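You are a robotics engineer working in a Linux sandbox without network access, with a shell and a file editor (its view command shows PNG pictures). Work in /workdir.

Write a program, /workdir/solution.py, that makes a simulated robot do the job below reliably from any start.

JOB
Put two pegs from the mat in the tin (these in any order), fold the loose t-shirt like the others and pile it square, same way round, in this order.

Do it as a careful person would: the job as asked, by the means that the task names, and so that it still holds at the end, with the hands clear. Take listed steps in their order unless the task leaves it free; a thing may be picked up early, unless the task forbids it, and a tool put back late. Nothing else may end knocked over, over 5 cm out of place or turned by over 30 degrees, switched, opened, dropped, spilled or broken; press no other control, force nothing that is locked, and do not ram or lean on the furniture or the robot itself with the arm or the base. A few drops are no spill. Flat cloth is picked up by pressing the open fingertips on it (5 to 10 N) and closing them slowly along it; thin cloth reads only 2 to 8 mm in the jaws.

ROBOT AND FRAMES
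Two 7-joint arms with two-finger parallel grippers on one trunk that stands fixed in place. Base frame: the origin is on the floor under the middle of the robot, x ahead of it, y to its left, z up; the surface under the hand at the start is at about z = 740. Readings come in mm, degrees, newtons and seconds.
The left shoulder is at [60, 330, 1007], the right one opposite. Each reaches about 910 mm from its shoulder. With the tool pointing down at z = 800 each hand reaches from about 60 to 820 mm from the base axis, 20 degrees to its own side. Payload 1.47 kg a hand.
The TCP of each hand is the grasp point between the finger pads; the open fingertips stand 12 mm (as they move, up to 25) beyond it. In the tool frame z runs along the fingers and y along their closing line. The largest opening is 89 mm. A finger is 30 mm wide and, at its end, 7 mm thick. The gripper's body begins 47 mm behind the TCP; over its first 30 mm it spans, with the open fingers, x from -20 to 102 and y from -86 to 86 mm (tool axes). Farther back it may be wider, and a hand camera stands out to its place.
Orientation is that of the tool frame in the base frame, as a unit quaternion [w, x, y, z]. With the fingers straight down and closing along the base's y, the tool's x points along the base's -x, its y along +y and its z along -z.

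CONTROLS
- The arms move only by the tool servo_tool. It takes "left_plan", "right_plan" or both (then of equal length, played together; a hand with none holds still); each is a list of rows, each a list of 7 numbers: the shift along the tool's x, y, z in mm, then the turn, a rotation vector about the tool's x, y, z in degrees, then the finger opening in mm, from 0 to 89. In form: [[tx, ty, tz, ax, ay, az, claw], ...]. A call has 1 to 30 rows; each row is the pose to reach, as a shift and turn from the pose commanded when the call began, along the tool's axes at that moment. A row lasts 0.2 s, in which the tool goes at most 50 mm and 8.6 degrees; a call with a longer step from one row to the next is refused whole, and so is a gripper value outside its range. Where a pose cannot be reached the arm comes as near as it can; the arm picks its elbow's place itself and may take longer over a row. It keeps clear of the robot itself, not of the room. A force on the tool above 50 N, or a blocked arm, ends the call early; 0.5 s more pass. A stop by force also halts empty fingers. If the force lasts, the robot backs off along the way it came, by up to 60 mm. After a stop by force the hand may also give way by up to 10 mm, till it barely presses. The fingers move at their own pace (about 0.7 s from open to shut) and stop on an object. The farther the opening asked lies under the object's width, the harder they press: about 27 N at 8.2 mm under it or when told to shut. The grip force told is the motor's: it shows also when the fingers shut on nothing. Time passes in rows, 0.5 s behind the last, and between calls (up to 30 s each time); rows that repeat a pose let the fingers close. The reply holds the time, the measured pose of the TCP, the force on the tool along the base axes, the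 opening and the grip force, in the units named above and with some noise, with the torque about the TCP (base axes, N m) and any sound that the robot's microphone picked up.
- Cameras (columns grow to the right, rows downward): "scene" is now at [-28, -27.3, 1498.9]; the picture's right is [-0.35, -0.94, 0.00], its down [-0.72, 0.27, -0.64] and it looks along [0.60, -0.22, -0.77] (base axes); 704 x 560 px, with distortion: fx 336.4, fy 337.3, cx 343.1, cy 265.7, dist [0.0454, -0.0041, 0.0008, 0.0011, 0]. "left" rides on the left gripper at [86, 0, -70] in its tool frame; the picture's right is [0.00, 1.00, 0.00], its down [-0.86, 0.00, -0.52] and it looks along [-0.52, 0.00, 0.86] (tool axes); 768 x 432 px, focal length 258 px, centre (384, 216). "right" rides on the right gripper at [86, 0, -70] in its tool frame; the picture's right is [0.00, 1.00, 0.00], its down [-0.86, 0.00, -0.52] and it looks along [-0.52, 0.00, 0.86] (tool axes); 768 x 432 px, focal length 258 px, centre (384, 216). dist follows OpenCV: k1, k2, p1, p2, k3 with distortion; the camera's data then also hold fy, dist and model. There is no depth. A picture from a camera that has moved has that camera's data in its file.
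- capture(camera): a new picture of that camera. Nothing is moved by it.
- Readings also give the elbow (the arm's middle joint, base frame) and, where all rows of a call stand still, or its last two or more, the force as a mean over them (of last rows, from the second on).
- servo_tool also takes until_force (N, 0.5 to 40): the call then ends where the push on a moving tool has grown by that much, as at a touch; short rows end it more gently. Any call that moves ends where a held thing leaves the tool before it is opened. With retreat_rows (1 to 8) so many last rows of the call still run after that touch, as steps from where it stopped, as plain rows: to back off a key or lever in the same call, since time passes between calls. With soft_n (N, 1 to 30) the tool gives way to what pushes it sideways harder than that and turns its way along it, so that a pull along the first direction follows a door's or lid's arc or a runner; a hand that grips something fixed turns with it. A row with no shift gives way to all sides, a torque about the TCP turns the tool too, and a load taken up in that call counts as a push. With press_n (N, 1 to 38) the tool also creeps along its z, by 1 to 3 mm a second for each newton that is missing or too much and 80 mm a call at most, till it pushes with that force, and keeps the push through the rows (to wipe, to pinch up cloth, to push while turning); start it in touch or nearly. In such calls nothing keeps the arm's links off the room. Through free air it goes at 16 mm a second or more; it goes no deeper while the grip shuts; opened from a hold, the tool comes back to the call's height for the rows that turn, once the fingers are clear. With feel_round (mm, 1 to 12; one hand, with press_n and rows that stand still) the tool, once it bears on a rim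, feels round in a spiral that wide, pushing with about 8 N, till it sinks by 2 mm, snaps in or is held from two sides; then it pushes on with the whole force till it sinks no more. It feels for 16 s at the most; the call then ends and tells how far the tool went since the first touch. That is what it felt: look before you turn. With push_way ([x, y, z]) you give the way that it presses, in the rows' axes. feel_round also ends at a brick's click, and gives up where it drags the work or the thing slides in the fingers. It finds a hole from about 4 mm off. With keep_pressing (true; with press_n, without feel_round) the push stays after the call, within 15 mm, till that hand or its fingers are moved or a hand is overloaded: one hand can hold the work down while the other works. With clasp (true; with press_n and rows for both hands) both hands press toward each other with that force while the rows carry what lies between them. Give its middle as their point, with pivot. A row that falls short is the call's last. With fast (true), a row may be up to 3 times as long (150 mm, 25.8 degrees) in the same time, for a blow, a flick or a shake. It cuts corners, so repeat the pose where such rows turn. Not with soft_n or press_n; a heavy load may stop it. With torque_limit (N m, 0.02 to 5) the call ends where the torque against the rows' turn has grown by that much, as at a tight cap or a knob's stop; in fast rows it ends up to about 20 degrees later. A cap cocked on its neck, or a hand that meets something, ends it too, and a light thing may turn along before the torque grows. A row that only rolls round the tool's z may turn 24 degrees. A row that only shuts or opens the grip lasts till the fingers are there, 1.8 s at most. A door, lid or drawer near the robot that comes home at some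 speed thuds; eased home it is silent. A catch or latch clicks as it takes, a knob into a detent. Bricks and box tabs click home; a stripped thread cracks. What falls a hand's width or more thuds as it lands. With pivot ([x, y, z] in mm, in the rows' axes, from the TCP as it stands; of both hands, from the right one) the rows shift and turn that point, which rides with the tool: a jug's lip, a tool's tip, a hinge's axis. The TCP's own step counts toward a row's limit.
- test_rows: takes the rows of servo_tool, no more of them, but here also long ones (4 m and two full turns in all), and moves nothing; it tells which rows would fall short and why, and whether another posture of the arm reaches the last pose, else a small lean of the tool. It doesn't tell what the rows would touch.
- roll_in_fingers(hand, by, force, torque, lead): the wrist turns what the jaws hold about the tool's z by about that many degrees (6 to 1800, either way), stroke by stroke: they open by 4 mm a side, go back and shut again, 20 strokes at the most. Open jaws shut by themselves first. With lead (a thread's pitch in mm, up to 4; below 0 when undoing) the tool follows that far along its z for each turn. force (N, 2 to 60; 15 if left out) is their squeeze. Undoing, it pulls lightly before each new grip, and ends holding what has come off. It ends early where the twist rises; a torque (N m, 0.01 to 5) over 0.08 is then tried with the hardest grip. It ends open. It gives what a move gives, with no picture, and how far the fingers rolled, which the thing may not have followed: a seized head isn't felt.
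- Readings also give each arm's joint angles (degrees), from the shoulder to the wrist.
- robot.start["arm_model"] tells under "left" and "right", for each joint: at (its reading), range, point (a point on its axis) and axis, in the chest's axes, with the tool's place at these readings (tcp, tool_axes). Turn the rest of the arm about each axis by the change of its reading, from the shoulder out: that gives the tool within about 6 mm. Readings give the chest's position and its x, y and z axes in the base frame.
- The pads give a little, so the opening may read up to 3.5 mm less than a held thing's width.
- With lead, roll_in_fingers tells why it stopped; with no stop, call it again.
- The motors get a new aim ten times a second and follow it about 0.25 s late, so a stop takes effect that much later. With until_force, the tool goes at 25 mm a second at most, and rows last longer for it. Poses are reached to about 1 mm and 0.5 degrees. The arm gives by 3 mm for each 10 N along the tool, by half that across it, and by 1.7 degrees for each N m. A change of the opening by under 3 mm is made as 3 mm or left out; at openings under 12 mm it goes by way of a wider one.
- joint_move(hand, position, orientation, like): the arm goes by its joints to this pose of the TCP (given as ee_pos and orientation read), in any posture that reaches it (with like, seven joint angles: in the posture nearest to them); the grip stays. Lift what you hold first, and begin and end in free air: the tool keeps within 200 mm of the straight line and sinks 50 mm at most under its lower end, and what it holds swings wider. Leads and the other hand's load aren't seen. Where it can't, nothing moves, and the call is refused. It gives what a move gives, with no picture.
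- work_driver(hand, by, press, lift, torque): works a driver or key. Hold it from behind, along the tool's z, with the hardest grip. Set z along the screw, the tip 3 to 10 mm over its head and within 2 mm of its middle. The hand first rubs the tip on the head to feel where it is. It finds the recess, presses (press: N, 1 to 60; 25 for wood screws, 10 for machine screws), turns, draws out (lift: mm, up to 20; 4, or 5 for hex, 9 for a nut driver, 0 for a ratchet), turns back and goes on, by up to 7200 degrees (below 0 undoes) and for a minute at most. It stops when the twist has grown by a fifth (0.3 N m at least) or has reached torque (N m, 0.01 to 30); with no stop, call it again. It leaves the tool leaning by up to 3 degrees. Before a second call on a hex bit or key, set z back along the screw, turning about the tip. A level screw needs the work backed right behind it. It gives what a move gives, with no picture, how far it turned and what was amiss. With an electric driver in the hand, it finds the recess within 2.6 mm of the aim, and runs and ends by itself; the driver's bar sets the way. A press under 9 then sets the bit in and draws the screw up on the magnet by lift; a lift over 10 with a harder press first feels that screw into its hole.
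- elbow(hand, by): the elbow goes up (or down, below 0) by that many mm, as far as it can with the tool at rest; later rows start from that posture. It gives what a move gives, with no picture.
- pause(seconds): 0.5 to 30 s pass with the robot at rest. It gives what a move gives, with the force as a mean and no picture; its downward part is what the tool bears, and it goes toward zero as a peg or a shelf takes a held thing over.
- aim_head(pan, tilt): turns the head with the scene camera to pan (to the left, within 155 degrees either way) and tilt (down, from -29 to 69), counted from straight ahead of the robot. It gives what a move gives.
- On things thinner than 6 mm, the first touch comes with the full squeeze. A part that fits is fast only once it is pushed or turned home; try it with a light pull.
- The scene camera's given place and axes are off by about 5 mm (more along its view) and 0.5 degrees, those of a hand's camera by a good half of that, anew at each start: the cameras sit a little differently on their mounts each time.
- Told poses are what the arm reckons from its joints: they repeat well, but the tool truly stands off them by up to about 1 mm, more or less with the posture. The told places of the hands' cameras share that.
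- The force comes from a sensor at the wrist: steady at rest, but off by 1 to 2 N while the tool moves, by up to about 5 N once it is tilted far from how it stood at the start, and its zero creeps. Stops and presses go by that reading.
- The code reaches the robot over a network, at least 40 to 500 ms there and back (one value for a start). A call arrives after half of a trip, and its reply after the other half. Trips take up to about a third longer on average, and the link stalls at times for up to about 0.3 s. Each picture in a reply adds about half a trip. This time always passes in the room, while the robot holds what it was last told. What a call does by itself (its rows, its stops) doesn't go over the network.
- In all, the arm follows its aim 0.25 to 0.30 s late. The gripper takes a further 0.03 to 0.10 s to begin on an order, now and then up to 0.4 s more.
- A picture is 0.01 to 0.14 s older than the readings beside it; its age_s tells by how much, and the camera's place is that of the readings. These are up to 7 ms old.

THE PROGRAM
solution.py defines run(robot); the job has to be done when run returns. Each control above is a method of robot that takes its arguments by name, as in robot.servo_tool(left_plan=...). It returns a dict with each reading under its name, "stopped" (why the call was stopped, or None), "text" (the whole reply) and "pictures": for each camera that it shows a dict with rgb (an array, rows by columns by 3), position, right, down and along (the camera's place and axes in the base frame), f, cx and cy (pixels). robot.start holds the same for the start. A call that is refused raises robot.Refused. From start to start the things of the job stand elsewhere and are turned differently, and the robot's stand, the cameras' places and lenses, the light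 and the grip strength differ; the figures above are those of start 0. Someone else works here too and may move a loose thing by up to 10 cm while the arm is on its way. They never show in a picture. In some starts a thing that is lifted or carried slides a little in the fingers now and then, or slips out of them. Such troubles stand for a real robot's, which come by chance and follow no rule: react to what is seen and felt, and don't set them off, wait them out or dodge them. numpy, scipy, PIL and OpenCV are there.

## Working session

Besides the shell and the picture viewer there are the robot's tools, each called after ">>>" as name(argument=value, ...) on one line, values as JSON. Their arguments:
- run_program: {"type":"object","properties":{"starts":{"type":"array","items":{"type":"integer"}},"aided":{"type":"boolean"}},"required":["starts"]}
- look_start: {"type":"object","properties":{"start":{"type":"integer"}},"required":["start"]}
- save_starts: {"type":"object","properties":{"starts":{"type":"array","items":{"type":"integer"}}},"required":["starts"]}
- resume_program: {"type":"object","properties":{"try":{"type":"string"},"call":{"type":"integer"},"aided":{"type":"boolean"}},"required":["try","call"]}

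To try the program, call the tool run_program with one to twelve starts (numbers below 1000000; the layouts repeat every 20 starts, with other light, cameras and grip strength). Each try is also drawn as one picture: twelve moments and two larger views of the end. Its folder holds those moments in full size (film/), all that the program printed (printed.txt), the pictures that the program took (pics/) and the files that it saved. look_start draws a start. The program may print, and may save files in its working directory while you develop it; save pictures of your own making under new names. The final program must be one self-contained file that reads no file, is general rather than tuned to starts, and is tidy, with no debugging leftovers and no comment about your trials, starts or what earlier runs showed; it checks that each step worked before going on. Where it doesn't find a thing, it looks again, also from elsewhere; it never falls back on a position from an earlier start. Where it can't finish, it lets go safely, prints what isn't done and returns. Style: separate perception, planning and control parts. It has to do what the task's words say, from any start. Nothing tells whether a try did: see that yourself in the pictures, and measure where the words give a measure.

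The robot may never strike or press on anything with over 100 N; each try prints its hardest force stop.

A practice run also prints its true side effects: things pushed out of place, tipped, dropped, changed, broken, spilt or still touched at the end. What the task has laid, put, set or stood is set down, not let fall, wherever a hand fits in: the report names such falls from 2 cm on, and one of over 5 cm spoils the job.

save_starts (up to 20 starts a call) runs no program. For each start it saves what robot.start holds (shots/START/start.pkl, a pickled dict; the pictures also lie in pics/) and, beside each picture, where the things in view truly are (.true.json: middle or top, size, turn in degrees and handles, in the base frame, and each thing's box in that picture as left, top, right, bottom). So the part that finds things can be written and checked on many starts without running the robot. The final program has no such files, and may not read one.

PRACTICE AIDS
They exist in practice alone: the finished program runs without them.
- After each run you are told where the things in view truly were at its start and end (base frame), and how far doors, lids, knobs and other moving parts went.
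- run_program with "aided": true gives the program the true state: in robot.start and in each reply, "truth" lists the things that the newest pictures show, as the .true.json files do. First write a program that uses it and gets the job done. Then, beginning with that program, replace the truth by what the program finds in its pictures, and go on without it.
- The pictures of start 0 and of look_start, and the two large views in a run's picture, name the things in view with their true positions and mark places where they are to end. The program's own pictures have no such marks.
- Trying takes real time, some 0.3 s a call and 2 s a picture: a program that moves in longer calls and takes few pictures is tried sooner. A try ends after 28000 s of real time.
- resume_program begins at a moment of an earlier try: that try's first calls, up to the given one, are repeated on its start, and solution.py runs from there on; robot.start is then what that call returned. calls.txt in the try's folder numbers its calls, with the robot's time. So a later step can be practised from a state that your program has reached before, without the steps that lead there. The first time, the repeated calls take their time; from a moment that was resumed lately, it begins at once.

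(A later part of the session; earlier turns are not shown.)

```bash
cd /workdir; cat parts/1_geometry.py parts/2_*.py
```

```text
"""Puts two pegs in the tin, then spreads, folds and piles the loose t-shirt.

Lengths are in mm, angles in degrees, places in the robot's base frame.
"""
import contextlib
import math
from collections import namedtuple

import cv2
import numpy as np
from scipy import ndimage
from scipy.spatial.transform import Rotation

HANDS = ("left", "right")
SIDE = {"left": 1.0, "right": -1.0}
SHOULDER = {"left": np.array([60.0, 330.0, 1007.0]), "right": np.array([60.0, -330.0, 1007.0])}
TABLE_Z = 740.0
TABLE_NEAR, TABLE_LEFT, TABLE_RIGHT = 280.0, 175.0, -1020.0
BOARD_TOP = 8.0
TIN_RIM = 48.0
PEG_TOP = 22.0
PEG_SIZE = np.array([18.0, 74.0])

# Half of a flat t-shirt as (u, v): u runs across it, v from the top of the collar to the hem.
SHIRT_HALF = np.array([(0, 17), (20, 15), (40, 9), (57, 0), (148, 43), (268, 120), (216, 214), (177, 204),
                       (174, 490), (0, 490)], float)
NECK, SHOULDER_END, SLEEVE_TIP, SLEEVE_FOOT, ARMPIT, HEM_END = SHIRT_HALF[3:9]
LEAVES_V, PRINT_V = 84.0, 118.0


class Mishap(Exception):
    """A step did not go as planned, so the scene has to be looked at again."""


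# ------------------------------------------------------------------ geometry

def unit(v):
    v = np.asarray(v, float)
    return v / max(np.linalg.norm(v), 1e-9)


def length(v):
    return float(np.linalg.norm(v))


def way(angle):
    return np.array([math.cos(math.radians(angle)), math.sin(math.radians(angle))])


def heading(v):
    return math.degrees(math.atan2(v[1], v[0]))


def wrap(angle, period=360.0):
    return (angle + period / 2) % period - period / 2


def across(v):
    return np.array([-v[1], v[0]])


def at(xy, z):
    return np.array([xy[0], xy[1], z], float)


def nearest(points, place):
    return points[np.argmin(np.linalg.norm(points - place, axis=1))]


class Frame:
    """A place and a heading on the table: v runs along the heading, u to its left."""

    def __init__(self, origin, angle):
        self.origin, self.angle = np.asarray(origin, float), float(angle)
        self.v = way(angle)
        self.u = across(self.v)

    def world(self, uv):
        return self.origin + np.asarray(uv, float) @ np.array([self.u, self.v])

    def local(self, xy):
        return (np.asarray(xy, float) - self.origin) @ np.array([self.u, self.v]).T


Box = namedtuple("Box", "frame width depth")


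def box_corners(box, margin=0.0):
    half = np.array([box.width / 2 + margin, box.depth / 2 + margin])
    return box.frame.world(half * [(-1, -1), (1, -1), (1, 1), (-1, 1)])


def gap_to(box, points):
    """How far points lie outside a box."""
    beyond = np.abs(box.frame.local(points)) - (box.width / 2, box.depth / 2)
    return np.linalg.norm(np.maximum(beyond, 0), axis=-1)


def bounding_box(points, near_angle=None):
    """Smallest rectangle round the points, headed along its long side or nearest to a given angle."""
    centre, (depth, width), angle = cv2.minAreaRect(np.asarray(points, np.float32))
    turns = int(width > depth) if near_angle is None else round((near_angle - angle) / 90.0)
    if turns % 2:
        depth, width = width, depth
    return Box(Frame(centre, wrap(angle + 90.0 * turns)), width, depth)


def bulk_box(points, near_angle):
    """The rectangle that the points fill, leaving out small ends that stick out."""
    def box_at(angle):
        frame = Frame((0, 0), angle)
        low, high = np.percentile(frame.local(points), [1, 99], axis=0)
        return Box(Frame(frame.world((low + high) / 2), wrap(angle)), *((high - low) / 0.98))

    rough = bounding_box(points, near_angle).frame.angle
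    return min((box_at(rough + turn) for turn in np.arange(-15, 15.1, 0.5)), key=lambda box: box.width * box.depth)


# ---------------------------------------------------------------- perception

GRID_X, GRID_Y, CELL = 1000.0, 300.0, 2.0
GRID_SHAPE = (430, 700)
WOOD = np.array([165.0, 133.0, 94.0])

Pile = namedtuple("Pile", "frame width depth top")
Pattern = namedtuple("Pattern", "edge inside")
Fit = namedtuple("Fit", "frame error")


def to_world(cells):
    cells = np.asarray(cells, float)
    return np.stack([GRID_X - cells[..., 1] * CELL, GRID_Y - cells[..., 0] * CELL], -1)


def to_cells(points):
    points = np.asarray(points, float)
    return np.stack([(GRID_Y - points[..., 1]) / CELL, (GRID_X - points[..., 0]) / CELL], -1)


GRID = to_world(np.stack(np.meshgrid(np.arange(GRID_SHAPE[1]), np.arange(GRID_SHAPE[0])), -1))
ON_TABLE = (GRID[..., 0] > TABLE_NEAR + 4) & (GRID[..., 1] > TABLE_RIGHT + 6) & (GRID[..., 1] < TABLE_LEFT - 6)


def project(picture, points):
    """Pixels at which a hand camera shows these points."""
    d = np.asarray(points, float) - picture["position"]
    depth = np.maximum(d @ np.asarray(picture["along"]), 1e-3)
    x, y = d @ np.asarray(picture["right"]) / depth, d @ np.asarray(picture["down"]) / depth
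    if "dist" in picture:
        k1, k2, p1, p2, k3 = picture["dist"]
        r2 = np.minimum(x * x + y * y, 4.0)
        k = 1 + k1 * r2 + k2 * r2 ** 2 + k3 * r2 ** 3
        x, y = x * k + 2 * p1 * x * y + p2 * (r2 + 2 * x * x), y * k + p1 * (r2 + 2 * y * y) + 2 * p2 * x * y
    return np.stack([x * picture["f"] + picture["cx"], y * picture.get("fy", picture["f"]) + picture["cy"]], -1)


class View:
    """A picture as seen from straight above, true to scale at the height z, with the wood setting its colours."""

    def __init__(self, picture, z):
        self.z, self.eye = z, np.asarray(picture["position"], float)
        pixels = project(picture, np.dstack([GRID, np.full(GRID_SHAPE, z)])).clip(-1e4, 1e4).astype(np.float32)
        self.rgb = cv2.remap(np.ascontiguousarray(picture["rgb"]), pixels, None, cv2.INTER_LINEAR)
        colours = cv2.GaussianBlur(self.rgb, (0, 0), 0.7).astype(np.float32)
        r, g, b = np.moveaxis(colours, -1, 0)
        wood = ON_TABLE & (r > 1.08 * g) & (r < 1.6 * g) & (g > 1.15 * b) & (b > 0.38 * r) & (r > 50)
        if wood.sum() > 2000:
            colours *= WOOD / np.median(colours[wood], 0)
        self.r, self.g, self.b = np.moveaxis(colours, -1, 0)

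    def green(self):
        core = (self.g > 1.16 * self.r + 2) & (self.g > 1.02 * self.b)
        return grown(core, 4) & (self.g > self.r)

    def blue(self):
        return (self.b > 1.2 * self.r + 8) & (self.b > 1.1 * self.g)

    def yellow(self):
        return (self.b < 0.47 * self.g) & (self.g > 0.62 * self.r) & (self.r > self.g) & (self.r > 70)

    def orange(self):
        return (self.r > 1.38 * self.g) & (self.r > 2.25 * self.b) & (self.r > 70)

    def light_green(self):
        return (self.g > 132) & (self.g > 1.02 * self.r) & (self.b < 0.71 * self.g)

    def pale(self):
        return (self.b > 0.74 * self.r) & (self.r > 0.9 * self.g) & (self.r > 100)

    def shown_at(self, points):
        """Where points at other heights appear in this view."""
        d = np.asarray(points, float) - self.eye
        return self.eye[:2] + d[..., :2] * (self.z - self.eye[2]) / d[..., 2:]


def disc(radius):
    size = 2 * int(round(radius / CELL)) + 1
    return cv2.getStructuringElement(cv2.MORPH_ELLIPSE, (size, size))


def grown(mask, radius):
    return cv2.dilate(mask.astype(np.uint8), disc(radius)) > 0


def shrunk(mask, radius):
    return cv2.erode(mask.astype(np.uint8), disc(radius)) > 0


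def opened(mask, radius):
    return grown(shrunk(mask, radius), radius)


def blobs(mask, least_area):
    """The connected parts of a mask, largest first."""
    labels, _ = ndimage.label(mask)
    areas = np.bincount(labels.ravel())[1:] * CELL ** 2
    return [labels == i + 1 for i in np.argsort(-areas) if areas[i] >= least_area]


def hull_mask(points):
    mask = np.zeros(GRID_SHAPE, np.uint8)
    cv2.fillConvexPoly(mask, cv2.convexHull(np.round(to_cells(points)).astype(np.int32)), 1)
    return mask > 0


def outline(mask):
    contours, _ = cv2.findContours(mask.astype(np.uint8), cv2.RETR_EXTERNAL, cv2.CHAIN_APPROX_NONE)
    return to_world(max(contours, key=len)[:, 0])


def sample(image, points):
    cells = to_cells(points)
    return ndimage.map_coordinates(image, [cells[..., 1], cells[..., 0]], order=1, mode="nearest")


def signed_distance(mask):
    """Distance to the mask's edge, below zero inside it."""
    inside, outside = (cv2.distanceTransform(m.astype(np.uint8), cv2.DIST_L2, 5) for m in (mask, ~mask))
    return np.where(mask, 0.5 - inside, outside - 0.5) * CELL


def find_tin(picture):
    view = View(picture, TABLE_Z + TIN_RIM)
    for blob in blobs(opened(view.yellow(), 2), 3500):
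        box = bounding_box(GRID[blob], 0.0)
        if 100 < box.width < 150 and 100 < box.depth < 150:
            return box
    return None


def peg_among(points):
    """Which of the points lie in the peg-sized window that holds the most of them and cuts through the fewest."""
    windows = []
    for angle in range(0, 180, 5):
        local = Frame((0, 0), angle).local(points)
        beyond = (np.abs(local[None] - local[::3, None]) - PEG_SIZE / 2).max(-1)
        scores = 3 * (beyond < 3).sum(1) - 2 * (beyond < 9).sum(1)
        windows.append((scores.max(), beyond[scores.argmax()] < 3))
    return max(windows, key=lambda window: window[0])[1]


def find_pegs(picture):
    """Takes one peg after the other out of what is blue, so that pegs that touch are told apart."""
    blue = View(picture, TABLE_Z + PEG_TOP).blue() & ON_TABLE
    pegs = []
    for blob in blobs(grown(blue, 4), 700):
        points = GRID[blob & blue]
        while 400 < len(points) * CELL ** 2 < 8000:
            peg = bounding_box(points[peg_among(points)])
            pegs.append(peg)
            points = points[gap_to(peg, points) > 3]
    return [peg for peg in pegs if peg.depth > 45]


def cloth_blobs(view, pile=None):
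    """Outlines of green cloth with their prints filled in, leaving out the pile if it is given."""
    mask = view.green()
    if pile is not None:
        corners = box_corners(pile, 12.0)
        mask &= ~hull_mask(view.shown_at([at(c, z) for c in corners for z in (TABLE_Z + BOARD_TOP, pile.top)]))
    return [ndimage.binary_fill_holes(blob) for blob in blobs(opened(mask, 2), 2500)]


def find_motif(view, mask):
    """Middle of what shows of the orange and light green motif on the shirt's chest."""
    found = blobs(grown(view.orange() | view.light_green(), 4) & mask, 500)
    return GRID[found[0]].mean(0) if found else None


def find_chest(view, mask):
    """The shirt's frame as its motif gives it, if both the root and the leaves of the carrot show."""
    root, leaves = (GRID[colour & shrunk(mask, 4)] for colour in (view.orange(), view.light_green()))
    if len(root) * CELL ** 2 < 300 or len(leaves) * CELL ** 2 < 150:
        return None
    root, leaves = np.median(root, 0), np.median(leaves, 0)
    down = root - leaves
    return Frame(leaves - LEAVES_V * unit(down), heading(down)) if 25 < length(down) < 60 else None


def find_folded(picture, z):
    """The folded shirt that lies on the pale board: its box, headed to the collar, and its motif."""
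    view = View(picture, z)
    for mask in cloth_blobs(view):
        motif = find_motif(view, mask)
        lettering = view.pale() & shrunk(mask, 4)
        on_board = (view.pale() & ON_TABLE)[grown(mask, 16) & ~grown(mask, 8)].mean() > 0.3
        if on_board and motif is not None and lettering.any():
            return bulk_box(GRID[mask], heading(motif - np.median(GRID[lettering], 0))), at(motif, z)
    return None


def find_board(picture, near):
    """The pale board under the pile, headed like the frame `near`, which has to be roughly on it."""
    view = View(picture, TABLE_Z + BOARD_TOP)
    cloth = ndimage.binary_fill_holes(opened(view.green(), 2))
    around = (np.linalg.norm(GRID - near.origin, axis=2) < 330) & ON_TABLE & ~cloth
    margins = [blob for blob in blobs(opened(view.pale() & around, 2), 500) if (blob & grown(cloth, 14)).any()]
    box = bounding_box(GRID[np.any(margins, 0)], near.angle) if margins else None
    return box if box and 200 < box.width < 300 and 260 < box.depth < 360 else None


def crossing(eyes, points):
    """The point nearest to the lines of sight from the eyes through the points."""
    normals = [np.eye(3) - np.outer(unit(p - e), unit(p - e)) for e, p in zip(eyes, points)]
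    return np.linalg.solve(sum(normals), sum(n @ e for n, e in zip(normals, eyes)))


def tip_at(mask, point, radius=40.0):
    """A point of the outline with the direction that leads into the cloth."""
    cloth = GRID[mask]
    return point, unit(cloth[np.linalg.norm(cloth - point, axis=1) < radius].mean(0) - point)


def sharp_tips(mask):
    """Corners that stick out of the cloth's outline, sharpest first."""
    edge = outline(mask)
    fill = sum(sample(cv2.filter2D(mask.astype(np.float32), -1, disc(r) / disc(r).sum()), edge) for r in (20, 40))
    tips = []
    for point in edge[np.argsort(fill)]:
        if len(tips) < 6 and all(length(point - tip) > 50 for tip in tips):
            tips.append(point)
    return [tip_at(mask, tip) for tip in tips]


def poking_end(view, mask):
    """The shaded flap that pokes out farthest from under a heap: likely a free end of the cloth."""
    shade = np.clip(1 - view.g / np.median(view.g[mask]), 0, None) * shrunk(mask, 2)
    bare = 1 - cv2.GaussianBlur(mask.astype(np.float32), (0, 0), 12 / CELL)
    score = cv2.GaussianBlur(shade * bare ** 5, (0, 0), 12 / CELL)
    return GRID[np.unravel_index(score.argmax(), GRID_SHAPE)]


def farthest_tip(mask, origin):
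    edge = outline(mask)
    return tip_at(mask, edge[np.argmax(np.linalg.norm(edge - origin, axis=1))])


def outermost(mask, outward):
    edge = outline(mask)
    reach = edge @ unit(outward)
    return edge[reach > reach.max() - 3].mean(0)


def find_hem(mask):
    """The shirt's frame if the far end of the cloth is straight and square and as wide as its hem."""
    left, right = outermost(mask, (1, 1)), outermost(mask, (1, -1))
    end, half = Frame((left + right) / 2, heading(left - right) - 90), length(left - right) / 2
    u, v = end.local(outline(mask)).T
    edge, flanks = v[(np.abs(u) < half - 25) & (v > -100)], np.abs(u[(v < -30) & (v > -90)])
    if 140 < half < 190 and abs(end.angle) < 14 and edge.size and flanks.size:
        if -20 < edge.min() and edge.max() < 32 and 140 < flanks.min() and flanks.max() < 196:
            return Frame(end.world((0, np.median(edge) - HEM_END[1])), end.angle)
    return None


def both_halves(points):
    points = np.asarray(points, float)
    return np.vstack([points * [-1, 1], points])


def along_edge(corners, count):
    return np.vstack([np.linspace(a, b, count) for a, b in zip(corners, corners[1:])])


def flank_pattern(side):
    """A sleeve and the side seam below it."""
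    edge = np.vstack([along_edge([(205, 80), SLEEVE_TIP, SLEEVE_FOOT, ARMPIT], 5),
                      along_edge([(177, 220), (175, 390)], 12)])
    return Pattern(edge * (side, 1), np.array([(200, 150), (150, 120), (140, 260), (155, 340)]) * (side, 1))


TOP_EDGE = along_edge(SHIRT_HALF[1:4], 3)
TRUNK = both_halves([(60, v) for v in (80, 180, 280, 380)])
BODY = Pattern(both_halves(np.vstack([TOP_EDGE, along_edge([NECK, SHOULDER_END], 8),
                                      along_edge([(176, 235), (175, 420)], 12)])), TRUNK)
STRIP = Pattern(both_halves(np.vstack([TOP_EDGE, along_edge([NECK, (90, 16)], 3),
                                       along_edge([(96, 60), (105, 240), (98, 430)], 7)])), TRUNK)


def misfit(distance, pattern, poses):
    """Mean gap between a pattern and the cloth's outline; a pose is the place of the pattern's middle and its angle."""
    turn = np.radians(poses[:, 2:])

    def gaps(points):
        u, v = (points - pattern.edge.mean(0)).T
        x, y = poses[:, :1] + v * np.cos(turn) - u * np.sin(turn), poses[:, 1:2] + v * np.sin(turn) + u * np.cos(turn)
        return sample(distance, np.stack([x, y], -1))

    return np.minimum(np.abs(gaps(pattern.edge)), 12).mean(1) + np.clip(gaps(pattern.inside), 0, 20).mean(1)


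def fit_pattern(mask, pattern, frames):
    """The shirt's frame, near one of those given, in which the pattern fits the outline best, and the misfit."""
    distance, middle = signed_distance(mask), pattern.edge.mean(0)
    guesses = np.array([[*frame.world(middle), frame.angle] for frame in frames])
    steps = np.stack(np.meshgrid(*[np.arange(-2, 3)] * 3), -1).reshape(-1, 3) * [1, 1, 0.3]
    fits = []
    for pose in guesses[np.argsort(misfit(distance, pattern, guesses))[:8]]:
        for size in (4, 4, 2, 1, 0.5):
            poses = pose + steps * size
            errors = misfit(distance, pattern, poses)
            pose = poses[np.argmin(errors)]
        fits.append((errors.min(), tuple(pose)))
    error, (x, y, angle) = min(fits)
    return Fit(Frame(Frame((x, y), angle).world(-middle), wrap(angle)), error)


def centred(mask, frame, rows):
    """The frame moved and turned onto the line that halves the cloth at these distances from the collar."""
    u, v = frame.local(GRID[mask]).T
    cuts = [(row, u[np.abs(v - row) < CELL]) for row in rows]
    middles = [(row, (cut.min() + cut.max()) / 2) for row, cut in cuts if cut.size]
    if len(middles) < len(rows) / 2:
        return frame
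    slope, shift = np.polyfit(*np.transpose(middles), 1)
    return Frame(frame.world((shift, 0)), frame.angle + math.degrees(slope))


def find_body(mask, hem):
    """The frame of a shirt at full length, fitted to its shoulders and sides since its hem may be turned under."""
    guesses = [Frame(hem.world((u, v)), hem.angle + turn)
               for u in (-20, 0, 20) for v in (-10, 10, 30, 50) for turn in (-4, 0, 4)]
    frame, error = fit_pattern(mask, BODY, guesses)
    return centred(mask, frame, np.r_[20:45:4, 240:420:12]) if error < 5.5 and hem_length(mask, frame) > 435 else None


def find_strip(mask, near):
    """The frame of a shirt whose sides are turned in."""
    return centred(mask, fit_pattern(mask, STRIP, [near]).frame, np.r_[20:440:15])


def reach_out(mask, frame, side, along):
    """How far the cloth reaches to one side at that distance from the collar."""
    u, v = frame.local(outline(mask)).T
    return float(np.max(side * u[np.abs(v - along) < 12], initial=0))


def widest_place(mask, frame):
    """The side and the distance from the collar at which the cloth reaches out farthest, and how far."""
    u, v = frame.local(outline(mask)).T
    farthest = np.abs(u).argmax()
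    return np.sign(u[farthest]), float(np.clip(v[farthest], 40, v.max() - 20)), abs(u[farthest])


def hem_length(mask, frame):
    """How far the far end of the cloth lies from the top of the collar."""
    u, v = frame.local(outline(mask)).T
    end = v[(np.abs(u) < 85) & (v > 300)]
    return float(np.median(end)) if end.size else 0.0


def find_flank(mask, side):
    """Tries the armpit and a point of the side seam on all pairs of points of the outline that are as far apart."""
    edge = outline(mask)[::2]
    pairs = np.argwhere(np.abs(np.linalg.norm(edge[None] - edge[:, None], axis=2) - 176) < 2.5)
    seams = [Frame(edge[a], heading(edge[b] - edge[a])) for a, b in pairs]
    frames = [Frame(seam.world(-ARMPIT * (side, 1)), seam.angle) for seam in seams]
    return fit_pattern(mask, flank_pattern(side), frames) if frames else Fit(None, math.inf)


def is_face_up(view, mask, frame):
    motif = find_motif(view, mask)
    return motif is not None and length(frame.local(motif) - (0, PRINT_V)) < 50


def overhang(mask, box):
    """How far the cloth reaches beyond a box: to the left, far side, right and near side."""
    local = box.frame.local(outline(mask))
    half = np.array([box.width, box.depth]) / 2
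    return np.r_[local.max(0) - half, -local.min(0) - half]


def pack_fault(view, mask, pack, pile):
    """What is wrong with the folded shirt, if anything."""
    if abs(pack.width - pile.width) > 26 or abs(pack.depth - pile.depth) > 30:
        return "it measures %.0f by %.0f mm" % (pack.width, pack.depth)
    if overhang(mask, pack).max() > 17:
        return "something sticks out of it"
    leaves = pack.frame.local(GRID[view.light_green() & shrunk(mask, 10)])
    if len(leaves) * CELL ** 2 < 150 or abs(np.median(leaves[:, 0])) > 25:
        return "its collar does not show in the middle"
    return None


def pile_fault(view, pile):
    """What is wrong with the shirt on top of the pile, if anything."""
    mask = min(cloth_blobs(view), key=lambda blob: length(GRID[blob].mean(0) - pile.frame.origin))
    if overhang(mask, pile).max() > 30:
        return "it hangs over the pile's edge"
    chest = find_chest(view, mask)
    if chest is None or abs(wrap(chest.angle - pile.frame.angle - 180)) > 25:
        return "it is not the same way round"
    if np.abs(pile.frame.local(chest.world((0, LEAVES_V))) - (0, pile.depth / 2 - LEAVES_V)).max() > 36:
        return "its collar is not in its place"
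    return None
```

```bash
cd /workdir; cat parts/3_*.py parts/4_*.py
```

```text
# ------------------------------------------------------------------ planning

TOOL_DOWN = np.diag([1.0, -1.0, -1.0])
WRIST_NEAREST, WRIST_REACH = 180.0, 622.0
STRIP_HALF, FOLDED_LENGTH = 102.0, 478.0
PACK_X, BOARD_X = 648.0, 465.0

Grip = namedtuple("Grip", "spot inward opening lean", defaults=[None])

# A side is taken `along` from the collar and `inset` from its edge, and laid over a crease that far from the middle.
# A last tug toward the collar tightens the side seam, which draws the cloth between the grips in.
SideFold = namedtuple("SideFold", "along inset anchored crease tug")


def lean_matrix(lean):
    return Rotation.from_rotvec([lean[1], -lean[0], 0.0], degrees=True).as_matrix()


def finger_axis(lean):
    return lean_matrix(lean) @ [0.0, 0.0, -1.0]


def tool_matrix(yaw, lean):
    """The tool's axes when it is turned by `yaw` and its fingers then lean along the vector `lean`."""
    return lean_matrix(lean) @ Rotation.from_euler("z", yaw, degrees=True).as_matrix() @ TOOL_DOWN


def tip_length(opening):
    """How far the fingertips stand beyond the TCP."""
    return 25.0 - 13.0 * ((opening + 10.0) ** 2 - 100.0) / 9701.0


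def wrist_distance(hand, point, lean):
    along = finger_axis(lean)
    d = point - 247.0 * along - SHOULDER[hand]
    axial = d @ along
    return math.hypot(length(d - axial * along) - 76.0, axial)


def reach_lean(hand, point, wish=(0.0, 0.0), beyond=0.0):
    """The lean nearest to the wish with which the TCP, or a point so far beyond it, gets to the point."""
    out = unit((point - SHOULDER[hand])[:2])

    def distance(lean):
        return wrist_distance(hand, point - beyond * finger_axis(lean), lean)

    if distance(wish) < WRIST_NEAREST:
        out = -out
    leans = [wish + angle * out for angle in range(0, 91, 3)]
    for lean in leans:
        if WRIST_NEAREST <= distance(lean) <= WRIST_REACH:
            return lean
    return min(leans, key=distance)


def natural_yaw(hand, point):
    return heading(np.asarray(point[:2]) - SHOULDER[hand][:2])


def upright_posture(hand, point, yaw):
    """Joint angles, roughly, at which the elbow is up and the wrist in mid range."""
    out = natural_yaw(hand, point)
    return np.array([-SIDE[hand] * out, 0, 0, 100, 0, 70, SIDE[hand] * (yaw - out)])


def jaw_yaw(hand, point, closing, prefer=None):
    """A yaw within the wrist's range at which the jaws close along the heading `closing`."""
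    middle = natural_yaw(hand, point)
    first = middle + wrap(closing + 90.0 - middle, 180.0)
    options = [yaw for yaw in (first - 180, first, first + 180) if abs(yaw - middle) < 135]
    return min(options, key=lambda yaw: abs(yaw - (middle if prefer is None else prefer)))


def pinch_posture(hand, grip):
    """Closing direction and lean that put both fingertips on the table at the grip; None if out of reach."""
    point = at(grip.spot, TABLE_Z + 25)
    if grip.lean is not None and wrist_distance(hand, point, grip.lean) <= WRIST_REACH:
        return grip.inward, grip.lean
    options = []
    for turn in range(-90, 90, 10):
        inward = way(heading(grip.inward) + turn)
        side = across(inward) * math.copysign(1, across(inward) @ (point - SHOULDER[hand])[:2])
        for angle in range(0, 52, 3):
            if wrist_distance(hand, point, angle * side) <= WRIST_REACH:
                options.append((angle + 0.5 * abs(turn), turn, inward, angle * side))
                break
    return min(options, key=lambda option: option[:2])[2:] if options else None


def can_pinch(hand, grip, obstacles):
    """Whether the grip is on the table, in reach, and leaves the fingers clear of the boxes given."""
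    posture = pinch_posture(hand, grip)
    if posture is None or grip.spot[0] < TABLE_NEAR + 5:
        return False
    closing, lean = posture
    tips = grip.spot + np.outer([-1, 1], closing) * (grip.opening / 2 + 4)
    knuckles = tips - unit(lean) * 50 * math.tan(math.radians(length(lean)))
    return all(gap_to(box, np.vstack([tips, knuckles])).min() > 18 for box in obstacles)


def peg_grip(peg, obstacles):
    """The place on a peg, in its own frame, at which the fingers stand freest, and how free that is."""
    finger = np.array([(side * u, v) for side in (1, -1) for u in (18, 26) for v in (-15, 0, 15)])

    def freedom(shift):
        gaps = [gap_to(box, peg.frame.world(finger + shift)).min() for box in obstacles]
        return min([8.0] + gaps) - 0.1 * length(shift)

    shift = max((np.array([u, v]) for u in (0, -4, 4) for v in (0, -10, 10, -18, 18)), key=freedom)
    return shift, freedom(shift)


def free_place(taken):
    """The place for a peg, in the tin's frame, that lies farthest from the places taken."""
    places = np.array([(0.0, 19.0), (0.0, -19.0)])
    return max(places, key=lambda place: min((length(place - other) for other in taken), default=0))


def tip_grip(tip, inset, opening):
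    """A grip that gathers a corner of the cloth from its sides."""
    point, inward = tip
    return Grip(point + inset * inward, across(inward), opening)


def corner_grip(mask, outward, inset, opening):
    """A grip that closes along the diagonal of the cloth's outermost corner in that direction."""
    return Grip(outermost(mask, outward) - inset * unit(outward), -unit(outward), opening)


def cuff_grips(mask, frame, side):
    """Grips along the end of a sleeve, from its tip to its foot."""
    edge = outline(mask & (GRID[..., 0] > TABLE_NEAR + 15))
    u, v = frame.local(edge).T
    tip = frame.local(edge[np.argmax(side * u - 2 * np.maximum(np.abs(v - 145) - 75, 0))])
    places = frame.world(tip + np.outer(np.linspace(0, 1, 4), (SLEEVE_FOOT - SLEEVE_TIP) * (side, 1)))
    return [tip_grip(tip_at(mask, nearest(edge, place)), 19, 34) for place in places]


def sleeve_grips(view, mask, obstacles):
    """Grips with which the shirt, laid toward the robot, comes to lie face down, and how far its hem then swings left.

    Where only the right hand can take hold, the other sleeve has to be found by letting the shirt hang.
    """
    fits = {side: find_flank(mask, side) for side in (1, -1)}
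    seen = min(fits, key=lambda side: fits[side].error)
    frame = fits[seen].frame if fits[seen].error < 4.0 else find_chest(view, mask)
    if frame is not None:
        cuffs = {side: cuff_grips(mask, frame, side) for side in (1, -1)}
        wearers_left = 1 if is_face_up(view, mask, frame) else -1
        out = [side for side in (wearers_left, -wearers_left) if side * frame.local(cuffs[side][0].spot)[0] > 135]
        for step, left in enumerate(cuffs[-wearers_left] if len(out) == 2 else []):
            right = cuffs[wearers_left][0]
            if left.spot[1] > right.spot[1] + 150 and can_pinch("left", left, obstacles):
                return {"right": right, "left": left}, 15.0 + 17.0 * step
        if out:
            return {"right": cuffs[out[0]][0]}, 0.0
    return {"right": cuff_grips(mask, fits[seen].frame, seen)[0]} if fits[seen].error < 7.5 else {}, 0.0


def end_grip(view, mask, near, turn, obstacles):
    """A grip on the corner nearest to the place given, else by turns on a flap and on the sharpest corners."""
    middle = GRID[mask].mean(0)
    if near is not None:
        grips = [tip_grip(tip_at(mask, nearest(outline(mask), near)), 14, 30)]
    else:
        flap = poking_end(view, mask)
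        grips = [tip_grip((flap, unit(middle - flap)), 3, 25)] + [tip_grip(tip, 14, 30) for tip in sharp_tips(mask)]
    grips = [grip for grip in grips + [Grip(middle, way(90), 40)] if can_pinch("right", grip, obstacles)]
    if not grips:
        raise Mishap("no end of the shirt can be reached")
    return grips[0 if near is not None else turn % min(len(grips), 4)]


def hem_grips(mask, frame, obstacles):
    """A grip on each end of the hem, or None if one of them is hemmed in."""
    grips = {hand: corner_grip(mask, SIDE[hand] * frame.u + frame.v, 20, 28.0) for hand in HANDS}
    for hand in HANDS:
        options = [grips[hand]._replace(spot=grips[hand].spot - SIDE[hand] * shift * frame.u) for shift in (0, 12, 24)]
        grips[hand] = next((grip for grip in options if can_pinch(hand, grip, obstacles)), None)
    return grips if all(grips.values()) else None


def free_up_to(tin):
    """The y at which the free middle of the table ends on the left."""
    return float(box_corners(tin)[:, 1].min())


def lay_line(tin, pile, room):
    """The y along which the shirt is laid: between tin and pile, near the left hand, with that room to the tin."""
    left = free_up_to(tin)
    return min(left - room, max((left + box_corners(pile)[:, 1].max()) / 2, -340.0))


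def shoulder_grips(mask, frame, inset):
    """A grip on the edge of each shoulder, so near the collar that no cloth beyond the grips can flap over."""
    grips = {}
    for hand, side in SIDE.items():
        slope = unit(SHOULDER_END - NECK) * (side, 1)
        edge = nearest(outline(mask), frame.world(NECK * (side, 1) + 18 * slope))
        inward = unit(frame.world(side * across(slope)) - frame.origin)
        grips[hand] = Grip(edge + inset * inward, inward, 26.0, -6 * side * across(inward))
    return grips


def pack_grips(pack, mask):
    """A grip near each end of the fold, with the outer finger beside the cloth so that both halves are held alike."""
    grips = {}
    for hand, side in SIDE.items():
        edge = nearest(outline(mask), pack.frame.world((side * (pack.width / 2 - 26), -pack.depth / 2)))
        inward = way(pack.frame.angle + 20 * side)
        grips[hand] = Grip(edge + 6 * inward, inward, 38.0, -12 * side * across(inward))
    return grips


def left_reach(y, z, lean):
    """The largest x at which the left hand's fingertips get to this y and z with that much lean."""
    for x in range(750, 500, -5):
        tips = np.array([x, y, z])
        outward = lean * way(natural_yaw("left", tips))
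        if wrist_distance("left", tips - finger_axis(outward) * tip_length(0), outward) <= WRIST_REACH:
            break
    return float(x)


def edge_grip(mask, frame, side, along, inset, obstacles):
    """A grip on a side with the outer finger beside the cloth: a flap turns over only if its very edge is held."""
    edge = reach_out(mask, frame, side, along)
    spots = [frame.world((side * (edge - inset - more), along)) for more in range(0, 60, 10)]
    grips = [Grip(spot, -side * frame.u, 26.0) for spot in spots]
    return next((grip for grip in grips if can_pinch("right", grip, obstacles)), grips[0])


def board_route(start, end):
    """Frames through which the board's near edge is drawn.

    The board keeps off the far side of the table's middle, and it turns only while it travels sideways.
    """
    turn, travel = wrap(end.angle - start.angle), abs(end.origin[1] - start.origin[1])
    if travel < 6 * abs(turn):
        swung = Frame(start.world((-6 * turn, 0)), end.angle)
        return [swung] + board_route(swung, end)
    if travel < 200:
        return [end]
    inner, outer = sorted((start, end), key=lambda frame: -frame.origin[1])
    return [Frame(inner.origin - (4, 0.45 * travel), inner.angle + 0.35 * wrap(outer.angle - inner.angle)), end]


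# ------------------------------------------------------------------- control

class Arms:
    """Moves the hands through poses given as place, yaw, lean and opening."""

    def __init__(self, robot):
        self.robot = robot
        self.reply = robot.start
        self.claw = {hand: self.gap(hand) for hand in HANDS}

    def time(self):
        return self.reply["time"]

    def position(self, hand):
        return np.array(self.reply[hand + "_ee_pos"], float)

    def matrix(self, hand):
        w, x, y, z = self.reply[hand + "_orientation"]
        return Rotation.from_quat([x, y, z, w]).as_matrix()

    def fingertips(self, hand):
        return self.position(hand) + self.matrix(hand)[:, 2] * tip_length(self.gap(hand))

    def gap(self, hand):
        return self.reply[hand + "_finger_gap"]

    def span(self):
        return length(self.fingertips("left") - self.fingertips("right"))

    def holds(self, hand):
        return self.claw[hand] == 0 and self.gap(hand) > 0.6

    def state(self, hand):
        """x, y, z, yaw, lean along x, lean along y and opening."""
        m = self.matrix(hand)
        lean = unit(m[:2, 2]) * math.degrees(math.acos(np.clip(-m[2, 2], -1, 1)))
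        yaw = heading((lean_matrix(lean).T @ m)[:, 0])
        rough = natural_yaw(hand, self.position(hand)) + SIDE[hand] * self.reply[hand + "_joint angles"][6]
        return np.r_[self.position(hand), rough + wrap(yaw - rough), lean, self.claw[hand]]

    def yaw(self, hand):
        return self.state(hand)[3]

    def order(self, control, **arguments):
        try:
            self.reply = control(**arguments)
        except self.robot.Refused as refusal:
            raise Mishap("a move was refused: %s" % refusal) from refusal

    def picture(self, camera):
        return self.robot.capture(camera=camera)["pictures"][camera]

    def move(self, *legs, **options):
        """Goes through legs, each a dict of the hands' goals and maybe its least number of "rows"."""
        hands = [hand for hand in HANDS if any(hand in leg for leg in legs)]
        holding = [hand for hand in HANDS if self.holds(hand)]
        path = self._path(hands, legs, 3.0 if options.get("fast") else 1.0)
        while path:
            part, path = path[:28], path[28:]
            plans = {hand + "_plan": self._rows(hand, [states[hand] for states in part]) for hand in hands}
            self.order(self.robot.servo_tool, **plans, **options)
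            self.claw.update({hand: part[-1][hand][6] for hand in hands})
            stopped = self.reply["stopped"]
            gaps = np.array([[length(states[hand][:3] - self.position(hand)) for hand in hands] for states in part])
            if any(self.claw[hand] == 0 and not self.holds(hand) for hand in holding):
                raise Mishap("something slipped out of the fingers")
            if stopped and "left the tool" in stopped:
                path = part[gaps.sum(1).argmin():] + path
            elif stopped and "until_force" in options:
                return
            elif stopped:
                raise Mishap(stopped)
            elif "out of reach" in self.reply["text"] and gaps[-1].max() > 20:
                raise Mishap("a pose was out of reach")

    def _path(self, hands, legs, pace):
        """The hands' states row by row, in steps no longer than a row allows."""
        now, path = {hand: self.state(hand) for hand in hands}, []
        for leg in legs:
            goal = {hand: self._goal(hand, now[hand], **leg.get(hand, {})) for hand in hands}
            changes = {hand: goal[hand] - now[hand] for hand in hands}
            count = leg.get("rows", 1)
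            for change in changes.values():
                turn = abs(change[3]) + length(change[4:6])
                count = max(count, math.ceil(length(change[:3]) / (49.0 * pace)), math.ceil(turn / (8.4 * pace)))
            path += [{hand: now[hand] + changes[hand] * (i + 1) / count for hand in hands} for i in range(count)]
            now = goal
        return path

    @staticmethod
    def _goal(hand, state, tcp=None, tips=None, yaw=None, lean=None, wish=(0.0, 0.0), claw=None):
        """A place is that of the TCP or of the fingertips; with no lean given the hand keeps near the wish."""
        goal = state.copy()
        if yaw is not None:
            goal[3] = yaw
        if claw is not None:
            goal[6] = claw
        if lean is not None:
            goal[4:6] = lean
        if tcp is not None or tips is not None:
            place, beyond = (np.asarray(tcp, float), 0.0) if tips is None else (tips, tip_length(goal[6]))
            if lean is None:
                goal[4:6] = reach_lean(hand, place, wish, beyond)
            goal[:3] = place - beyond * finger_axis(goal[4:6])
        return goal

    def _rows(self, hand, states):
        origin, axes = self.position(hand), self.matrix(hand)
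        rows = []
        for s in states:
            turn = Rotation.from_matrix(axes.T @ tool_matrix(s[3], s[4:6])).as_rotvec(degrees=True)
            rows.append([float(v) for v in (*(axes.T @ (s[:3] - origin)), *turn, np.clip(s[6], 0, 89))])
        return rows

    def swing_to(self, hand, tcp, yaw, lean):
        """Goes to a pose by the joints, into the upright posture."""
        x, y, z, w = Rotation.from_matrix(tool_matrix(yaw, lean)).as_quat()
        self.order(self.robot.joint_move, hand=hand, position=[float(v) for v in tcp],
                   orientation=[float(v) for v in (w, x, y, z)], like=upright_posture(hand, tcp, yaw).tolist())

    def untwist(self, hand, limit):
        """Brings the elbow back up if the shoulder's joints have wandered by more than the limit."""
        state = self.state(hand)
        drift = self.reply[hand + "_joint angles"] - upright_posture(hand, state[:3], state[3])
        if np.abs(drift[[0, 2]]).max() > limit:
            with contextlib.suppress(Mishap):
                self.swing_to(hand, state[:3], state[3], state[4:6])

    def shifted(self, hand, shift, **goal):
        """The goal that shifts a hand and keeps its lean."""
        return dict(tcp=self.position(hand) + shift, lean=self.state(hand)[4:6], **goal)

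    def raised(self, hand, z):
        """The goal that brings a hand straight up to that height, if it is lower."""
        return self.shifted(hand, (0, 0, max(z - self.position(hand)[2], 0)))

    def touch(self, hand, depth, force):
        """Lowers a hand by that much at most, till it meets something; returns the height of its fingertips."""
        self.move({hand: self.shifted(hand, (0, 0, -depth)), "rows": math.ceil(depth / 5)}, until_force=force)
        return self.fingertips(hand)[2]

    def press(self, hand, force, *legs):
        """Goes through the legs while the hand pushes straight down."""
        self.move(*legs, press_n=force, push_way=[float(v) for v in self.matrix(hand).T @ [0, 0, -1.0]])

    def pinch(self, grips, surface=TABLE_Z, splay=None, anchored=True):
        """Presses the open fingertips on the cloth and closes them; if anchored, the inner finger stays put.

        With `splay` the hands are turned outward by about that much, so that they can work close together.
        """
        over, down, slide = {}, {}, {}
        for hand, grip in grips.items():
            inward, lean = pinch_posture(hand, grip)
            tilt = math.radians(length(lean))
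            tips = at(grip.spot + unit(lean) * min(8.0, length(lean)), surface + 8 + 15 * math.sin(tilt))
            yaw = jaw_yaw(hand, tips, heading(inward), splay and SIDE[hand] * splay)
            over[hand] = dict(tips=tips + [0, 0, 70], yaw=yaw, lean=lean, claw=grip.opening)
            down[hand] = dict(tips=tips, lean=lean)
            slide[hand] = at(inward, 0) * (grip.opening / 2 if anchored else 1.5)
        self.move(over, {"rows": 1}, fast=True)
        self.move(down, {"rows": 1})
        for hand, grip in grips.items():
            closing = [{hand: self.shifted(hand, slide[hand] * share, claw=claw)}
                       for share, claw in ((0.25, grip.opening * 0.75), (0.5, max(grip.opening * 0.5, 12)), (1.0, 0))]
            self.press(hand, 7, {"rows": 3}, *closing, {"rows": 1})
            if not self.holds(hand):
                raise Mishap("the %s hand caught no cloth" % hand)

    def let_go(self, hands, opening=28.0):
        """Opens the fingers and draws them back and up."""
        def back(hand, along, up):
            tips = self.fingertips(hand) - along * self.matrix(hand)[:, 2] + (0, 0, up)
            return dict(tips=tips, wish=self.state(hand)[4:6])

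        self.move({hand: dict(claw=opening) for hand in hands}, {hand: back(hand, 30, 0) for hand in hands},
                  {hand: back(hand, 50, 25) for hand in hands})
```

```bash
cd /workdir; sed -n 1,300p parts/5_job.py
```

```text
# ----------------------------------------------------------------------- job

LOOK_DOWN = (31.0, 0.0)
HEM_CREASE, SLEEVE_CREASE = 97.0, 89.0
LIFT, PILE_AIM = 170.0, (-6.0, -14.0)
LAST_START, LAST_SPREAD = 1000.0, 1350.0
OVERVIEW = dict(tcp=(380.0, -400.0, 1200.0), yaw=0.0, lean=LOOK_DOWN, claw=89.0)
PARKED = dict(tcp=(400.0, 90.0, 1000.0), yaw=-45.0, lean=(0.0, 0.0), claw=89.0)


def from_above(xy, height):
    """The goal at which a hand's camera looks straight down on a place from that height."""
    return dict(tcp=at(np.asarray(xy) - (38.0, 0.0), TABLE_Z + height - 104.0), yaw=0.0, lean=LOOK_DOWN, claw=89.0)


class Job:
    def __init__(self, robot):
        self.arms = Arms(robot)
        self.tin = None
        self.pile = None
        self.board = None
        self.home = None
        self.laid = False

    def obstacles(self):
        return [self.tin, self.pile]

    def pinch(self, grips, **options):
        for hand, grip in grips.items():
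            if not can_pinch(hand, grip, self.obstacles()):
                raise Mishap("the %s hand cannot get at the cloth" % hand)
        self.arms.pinch(grips, **options)

    def get_ready(self):
        self.arms.swing_to("left", PARKED["tcp"], PARKED["yaw"], PARKED["lean"])
        self.arms.swing_to("right", OVERVIEW["tcp"], OVERVIEW["yaw"], OVERVIEW["lean"])

    def look_from(self, hand, goal, **others):
        """Takes a picture from the goal; hands that are low rise first."""
        arms, goals = self.arms, {hand: goal, **others}
        rise = {h: arms.raised(h, 880) for h in goals if arms.position(h)[2] < 840}
        arms.move(*([rise] if rise else []), goals, {"rows": 2}, fast=True)
        for h in goals:
            arms.untwist(h, 18)
        return arms.picture(hand)

    # ---- pegs

    def sort_pegs(self, picture):
        """The pegs in the tin and those outside it."""
        inside, outside = [], []
        for peg in find_pegs(picture) if self.tin else []:
            (inside if np.abs(self.tin.frame.local(peg.frame.origin)).max() < 55 else outside).append(peg)
        return inside, outside

    def put_pegs(self):
        stations = [((470, -30), 400), ((600, -150), 420), ((450, 100), 420), ((450, -200), 420)]
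        station = 0
        for _ in range(14):
            try:
                picture = self.look_from("left", from_above(*stations[station % len(stations)]))
                self.tin = find_tin(picture) or self.tin
                inside, outside = self.sort_pegs(picture)
                if len(inside) >= 2:
                    return True
                if not outside:
                    station += 1
                    continue
                self.lay_peg(self.take_peg(outside), [self.tin.frame.local(peg.frame.origin) for peg in inside])
            except Mishap as mishap:
                print("Trying a peg again:", mishap)
                self.arms.move({"left": self.arms.shifted("left", (0, 0, 0), claw=40)},
                               {"left": self.arms.shifted("left", (0, 0, 60))})
        return False

    def take_peg(self, pegs):
        """Takes the freest of the pegs, after a close look; returns the way from the fingers to its middle."""
        arms = self.arms

        def grip_on(peg):
            return peg_grip(peg, [self.tin] + [other for other in pegs if other is not peg])

        peg = max(pegs, key=lambda peg: grip_on(peg)[1] - peg.frame.origin[0] / 1000)
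        for _ in range(5):
            yaw = jaw_yaw("left", peg.frame.origin, peg.frame.angle + 90)
            arms.move({"left": dict(tcp=at(peg.frame.origin, TABLE_Z + 105), yaw=yaw, claw=89)}, {"rows": 2}, fast=True)
            _, pegs = self.sort_pegs(arms.picture("left"))
            if not pegs:
                raise Mishap("the peg is not where it was")
            aim = peg.frame
            peg = min(pegs, key=lambda seen: length(seen.frame.origin - aim.origin))
            if length(peg.frame.origin - aim.origin) < 15 and abs(wrap(peg.frame.angle - aim.angle, 180)) < 15:
                break
        spot = peg.frame.world(grip_on(peg)[0])
        yaw = jaw_yaw("left", spot, peg.frame.angle + 90, arms.yaw("left"))
        arms.move({"left": dict(tips=at(spot, TABLE_Z + 60), yaw=yaw, claw=36), "rows": 3},
                  {"left": dict(tips=at(spot, TABLE_Z + 30)), "rows": 2})
        if arms.touch("left", 33, 4) > TABLE_Z + 15:
            raise Mishap("a finger came down on something")
        arms.move({"left": arms.shifted("left", (0, 0, 4))}, {"left": dict(claw=0)})
        if not 9 < arms.gap("left") < 26:
            raise Mishap("the peg is not in the fingers")
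        return (peg.frame.origin - spot) @ way(yaw)

    def lay_peg(self, ahead, taken):
        """Carries the peg low over the rim and sets it down beside those at the places `taken`."""
        arms = self.arms
        height = TABLE_Z + TIN_RIM + 12
        arms.move({"left": dict(tips=at(arms.position("left"), height)), "rows": 2})
        for _ in range(4):
            tin = self.tin.frame
            yaw = jaw_yaw("left", tin.origin, tin.angle, arms.yaw("left"))
            spot = tin.world(free_place(taken)) - ahead * way(yaw)
            arms.move({"left": dict(tips=at(spot, height), yaw=yaw), "rows": 4}, {"rows": 1})
            self.tin = find_tin(arms.picture("left")) or self.tin
            if length(self.tin.frame.origin - tin.origin) < 12:
                break
        arms.touch("left", height - TABLE_Z - 4, 3)
        arms.move({"left": arms.shifted("left", (0, 0, 1), claw=32), "rows": 2}, {"rows": 1},
                  {"left": arms.shifted("left", (0, 0, 75))})

    # ---- pile and board

    def find_pile(self):
        """Measures the pile from two sides, which also gives its height, and the board under it."""
        guess = TABLE_Z + 45
        for goal in (OVERVIEW, from_above((500, -650), 520), from_above((500, -150), 520)):
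            first = self.look_from("right", goal, left=PARKED)
            seen = find_folded(first, guess)
            if seen is None:
                continue
            second = self.look_from("right", from_above(seen[0].frame.origin - (40, 0), 460))
            close = find_folded(second, guess)
            self.board = close and find_board(second, close[0].frame)
            if self.board:
                top = crossing([np.asarray(p["position"]) for p in (first, second)], [seen[1], close[1]])[2]
                self.pile = Pile(*close[0], float(np.clip(top + 4, TABLE_Z + 45, TABLE_Z + 120)))
                return True
        return False

    def look_at_board(self, near):
        """Finds the board anew; the pile is taken to have gone with it."""
        for offset, height in (((-30, 0), 480), ((20, 60), 560), ((20, -60), 560)):
            picture = self.look_from("right", from_above(near.origin + offset, height), left=PARKED)
            board = find_board(picture, near)
            if board is not None:
                old, new, pile = self.board.frame, board.frame, self.pile.frame
                moved = Frame(new.world(old.local(pile.origin)), pile.angle + wrap(new.angle - old.angle))
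                self.board, self.pile = board, self.pile._replace(frame=moved)
                return picture
        raise Mishap("the board is not in sight")

    def slide_board(self, goal, turn):
        """Presses the open fingertips on the board's near margin and draws it to the goal.

        With the hand turned by 180 degrees its camera keeps clear of a higher pile.
        """
        arms = self.arms

        def near_edge(frame):
            return Frame(frame.world((-50, inset - self.board.depth / 2)), frame.angle)

        def on_margin(edge, z):
            return dict(tips=at(edge.origin, z), yaw=edge.angle - turn, lean=edge.v, claw=89)

        def miss():
            return length(self.board.frame.origin - goal.origin) + 2 * abs(wrap(self.board.frame.angle - goal.angle))

        inset, low = 6.0, TABLE_Z + BOARD_TOP + 3
        for attempt in range(7):
            if miss() < 18 + 4 * attempt:
                return
            start = near_edge(self.board.frame)
            route = board_route(start, near_edge(goal))
            lag = np.sign(route[-1].origin[1] - ([start] + route)[-2].origin[1])
            route[-1] = Frame(route[-1].origin + (0, 8 * lag), route[-1].angle + 2.5 * lag)
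            arms.move({"right": on_margin(start, self.pile.top + 80)}, {"rows": 1}, fast=True)
            arms.untwist("right", 45)
            arms.move({"right": on_margin(start, self.pile.top + 14)}, {"rows": 1})
            if arms.touch("right", self.pile.top + 14 - low, 6) > low + 12:
                inset -= 4
            else:
                legs = [{"right": on_margin(b, low), "rows": 2 + int(length(b.origin - a.origin) / 28)}
                        for a, b in zip([start] + route, route)]
                with contextlib.suppress(Mishap):
                    arms.press("right", 23, {"rows": 3}, *legs, {"rows": 1})
                inset = min(inset + 2, 8.0)
            arms.move({"right": arms.shifted("right", at(-8 * goal.v, 100))})
            self.look_at_board(goal)
        if miss() > 45:
            raise Mishap("the board does not follow the hand")

    # ---- spreading

    def look_at_shirt(self, z=TABLE_Z + 4, first=OVERVIEW):
        for goal in (first, from_above((550, -650), 560), from_above((550, -150), 560)):
            view = View(self.look_from("right", goal, left=PARKED), z)
            found = cloth_blobs(view, self.pile)
            if found:
                return view, found[0]
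        raise Mishap("the shirt is not in sight")

    def spread(self):
        """Gets the shirt to lie flat and face down with its collar toward the robot; returns its frame and outline.

        A heap is laid out by two corners, that by its sleeves, and that by its hem.
        """
        hem_lays, lowest, guesses, failures = 0, None, 0, 0
        while self.arms.time() < LAST_SPREAD and failures < 8:
            try:
                view, mask = self.look_at_shirt()
                hem = find_hem(mask)
                body = hem and find_body(mask, hem)
                if body and not is_face_up(view, mask, body):
                    return body, mask
                grips = hem_grips(mask, hem, self.obstacles()) if hem and not body and hem_lays < 2 else None
                hem_lays = hem_lays + 1 if grips else 0
                if grips:
                    self.lay_by_hem(grips)
                    continue
                grips, swing = {}, 0.0
                if lowest is None and failures < 2:
                    grips, swing = sleeve_grips(view, mask, self.obstacles())
                if not grips or not can_pinch("right", grips["right"], self.obstacles()):
                    grips, swing = {"right": end_grip(view, mask, lowest, guesses, self.obstacles())}, 0.0
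                    guesses += 1
                self.pinch(grips, anchored=False)
                lowest = None if "left" in grips else self.take_lowest_corner()
                if lowest is None:
                    self.lay_stretched(swing, 290.0 if "left" in grips else 325.0)
                failures = 0
            except Mishap as mishap:
                print("Spreading the shirt again:", mishap)
                lowest, failures = self.put_cloth_down(), failures + 1
        raise Mishap("the shirt would not lie flat")

    def take_lowest_corner(self):
        """Lets the shirt hang from the right hand, lays its lowest corner on the table and takes that with the left.

        If it hangs too short to be held by a corner, it is laid down instead and that lowest place is returned.
        """
        arms = self.arms
        arms.move({"right": dict(tips=arms.fingertips("right") + (0, 0, 140))},
                  {"right": dict(tcp=(420, -250, 1312), yaw=jaw_yaw("right", (420, -250), 0, arms.yaw("right")))})
        arms.move({"right": dict(tcp=(440, -250, 1280)), "rows": 2},
                  {"right": dict(tcp=(470, -540, 1005)),
                   "left": dict(tcp=(430, -160, 960), yaw=-60, lean=25 * way(-60), claw=89)})
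        view = View(arms.picture("left"), TABLE_Z + 4)
        found = [blob & (GRID[..., 1] > -470) for blob in cloth_blobs(view, self.pile)]
        held = arms.position("right")[:2]
        tip = farthest_tip(found[0], held) if found and found[0].any() else None
        if tip is not None and length(tip[0] - held) > 250:
            self.pinch({"left": tip_grip(tip, 17, 34)}, anchored=False)
            return None
        arms.move({"right": dict(tips=np.array([470, -480, 900])), "left": PARKED},
                  {"right": dict(tips=np.array([400, -480, TABLE_Z + 50]))})
        arms.let_go(["right"])
        return np.array([470.0, -380.0]) if tip is None else tip[0]

    def abreast(self, x, line, z, span, rows=1):
        """The leg that brings the fingertips of both hands to either side of the line y, but never into the pile.

        Close to its shoulder the right hand points back, which keeps its elbow away from the left arm.
        """
        leg = {"rows": rows}
        for hand in HANDS:
            xy = np.array([x, line + SIDE[hand] * span / 2])
            leg[hand] = dict(tips=at(xy, z if gap_to(self.pile, xy) > 45 else max(z, self.pile.top + 20)))
        if z > 1000:
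            leg["right"]["wish"] = np.array([-20.0, 10.0]) * np.clip((480 - x) / 240, 0, 1)
        return leg

    def lay_stretched(self, swing, end):
        """Draws the shirt taut between the hands and lays it toward the robot, down to x = end."""
        arms, to = self.arms, self.abreast
        span = min(arms.span(), 420.0)
        line = lay_line(self.tin, self.pile, 225) - swing
        arms.move({hand: dict(tips=at(arms.fingertips(hand), max(arms.fingertips(hand)[2], 920))) for hand in HANDS},
                  to(480, line, 1190, span))
        arms.move(to(480, line, 1190, 580, 28), until_force=2)
        span = arms.span() - 15
        arms.move(to(480, line, 1190, span), to(705, line, 1170, span, 6), to(645, line, 1060, span, 4),
                  to(end + 65, line, 790, span), to(end, line, 758, span, 2))
        arms.let_go(HANDS)

    def lay_by_hem(self, grips):
        """Lifts the shirt by both ends of its hem, lowers it past the table's edge and draws it onto the table."""
        arms = self.arms
        self.pinch(grips)
        span = arms.span() + 4
        line = lay_line(self.tin, self.pile, 195)
        far = left_reach(line + span / 2, TABLE_Z + 28, 50)

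        def to(x, z, rows=1):
            return self.abreast(x, line, z, span, rows)

        arms.move({hand: dict(tips=arms.fingertips(hand) + (-50, 0, 110)) for hand in HANDS},
                  to(400, 1150), to(300, 1235), to(235, 1235), {"rows": 2})
        arms.move(to(235, 1090), to(300, 1030, 2), to(far - 150, 850, 9), to(far, TABLE_Z + 28, 7))
        arms.let_go(HANDS)
```

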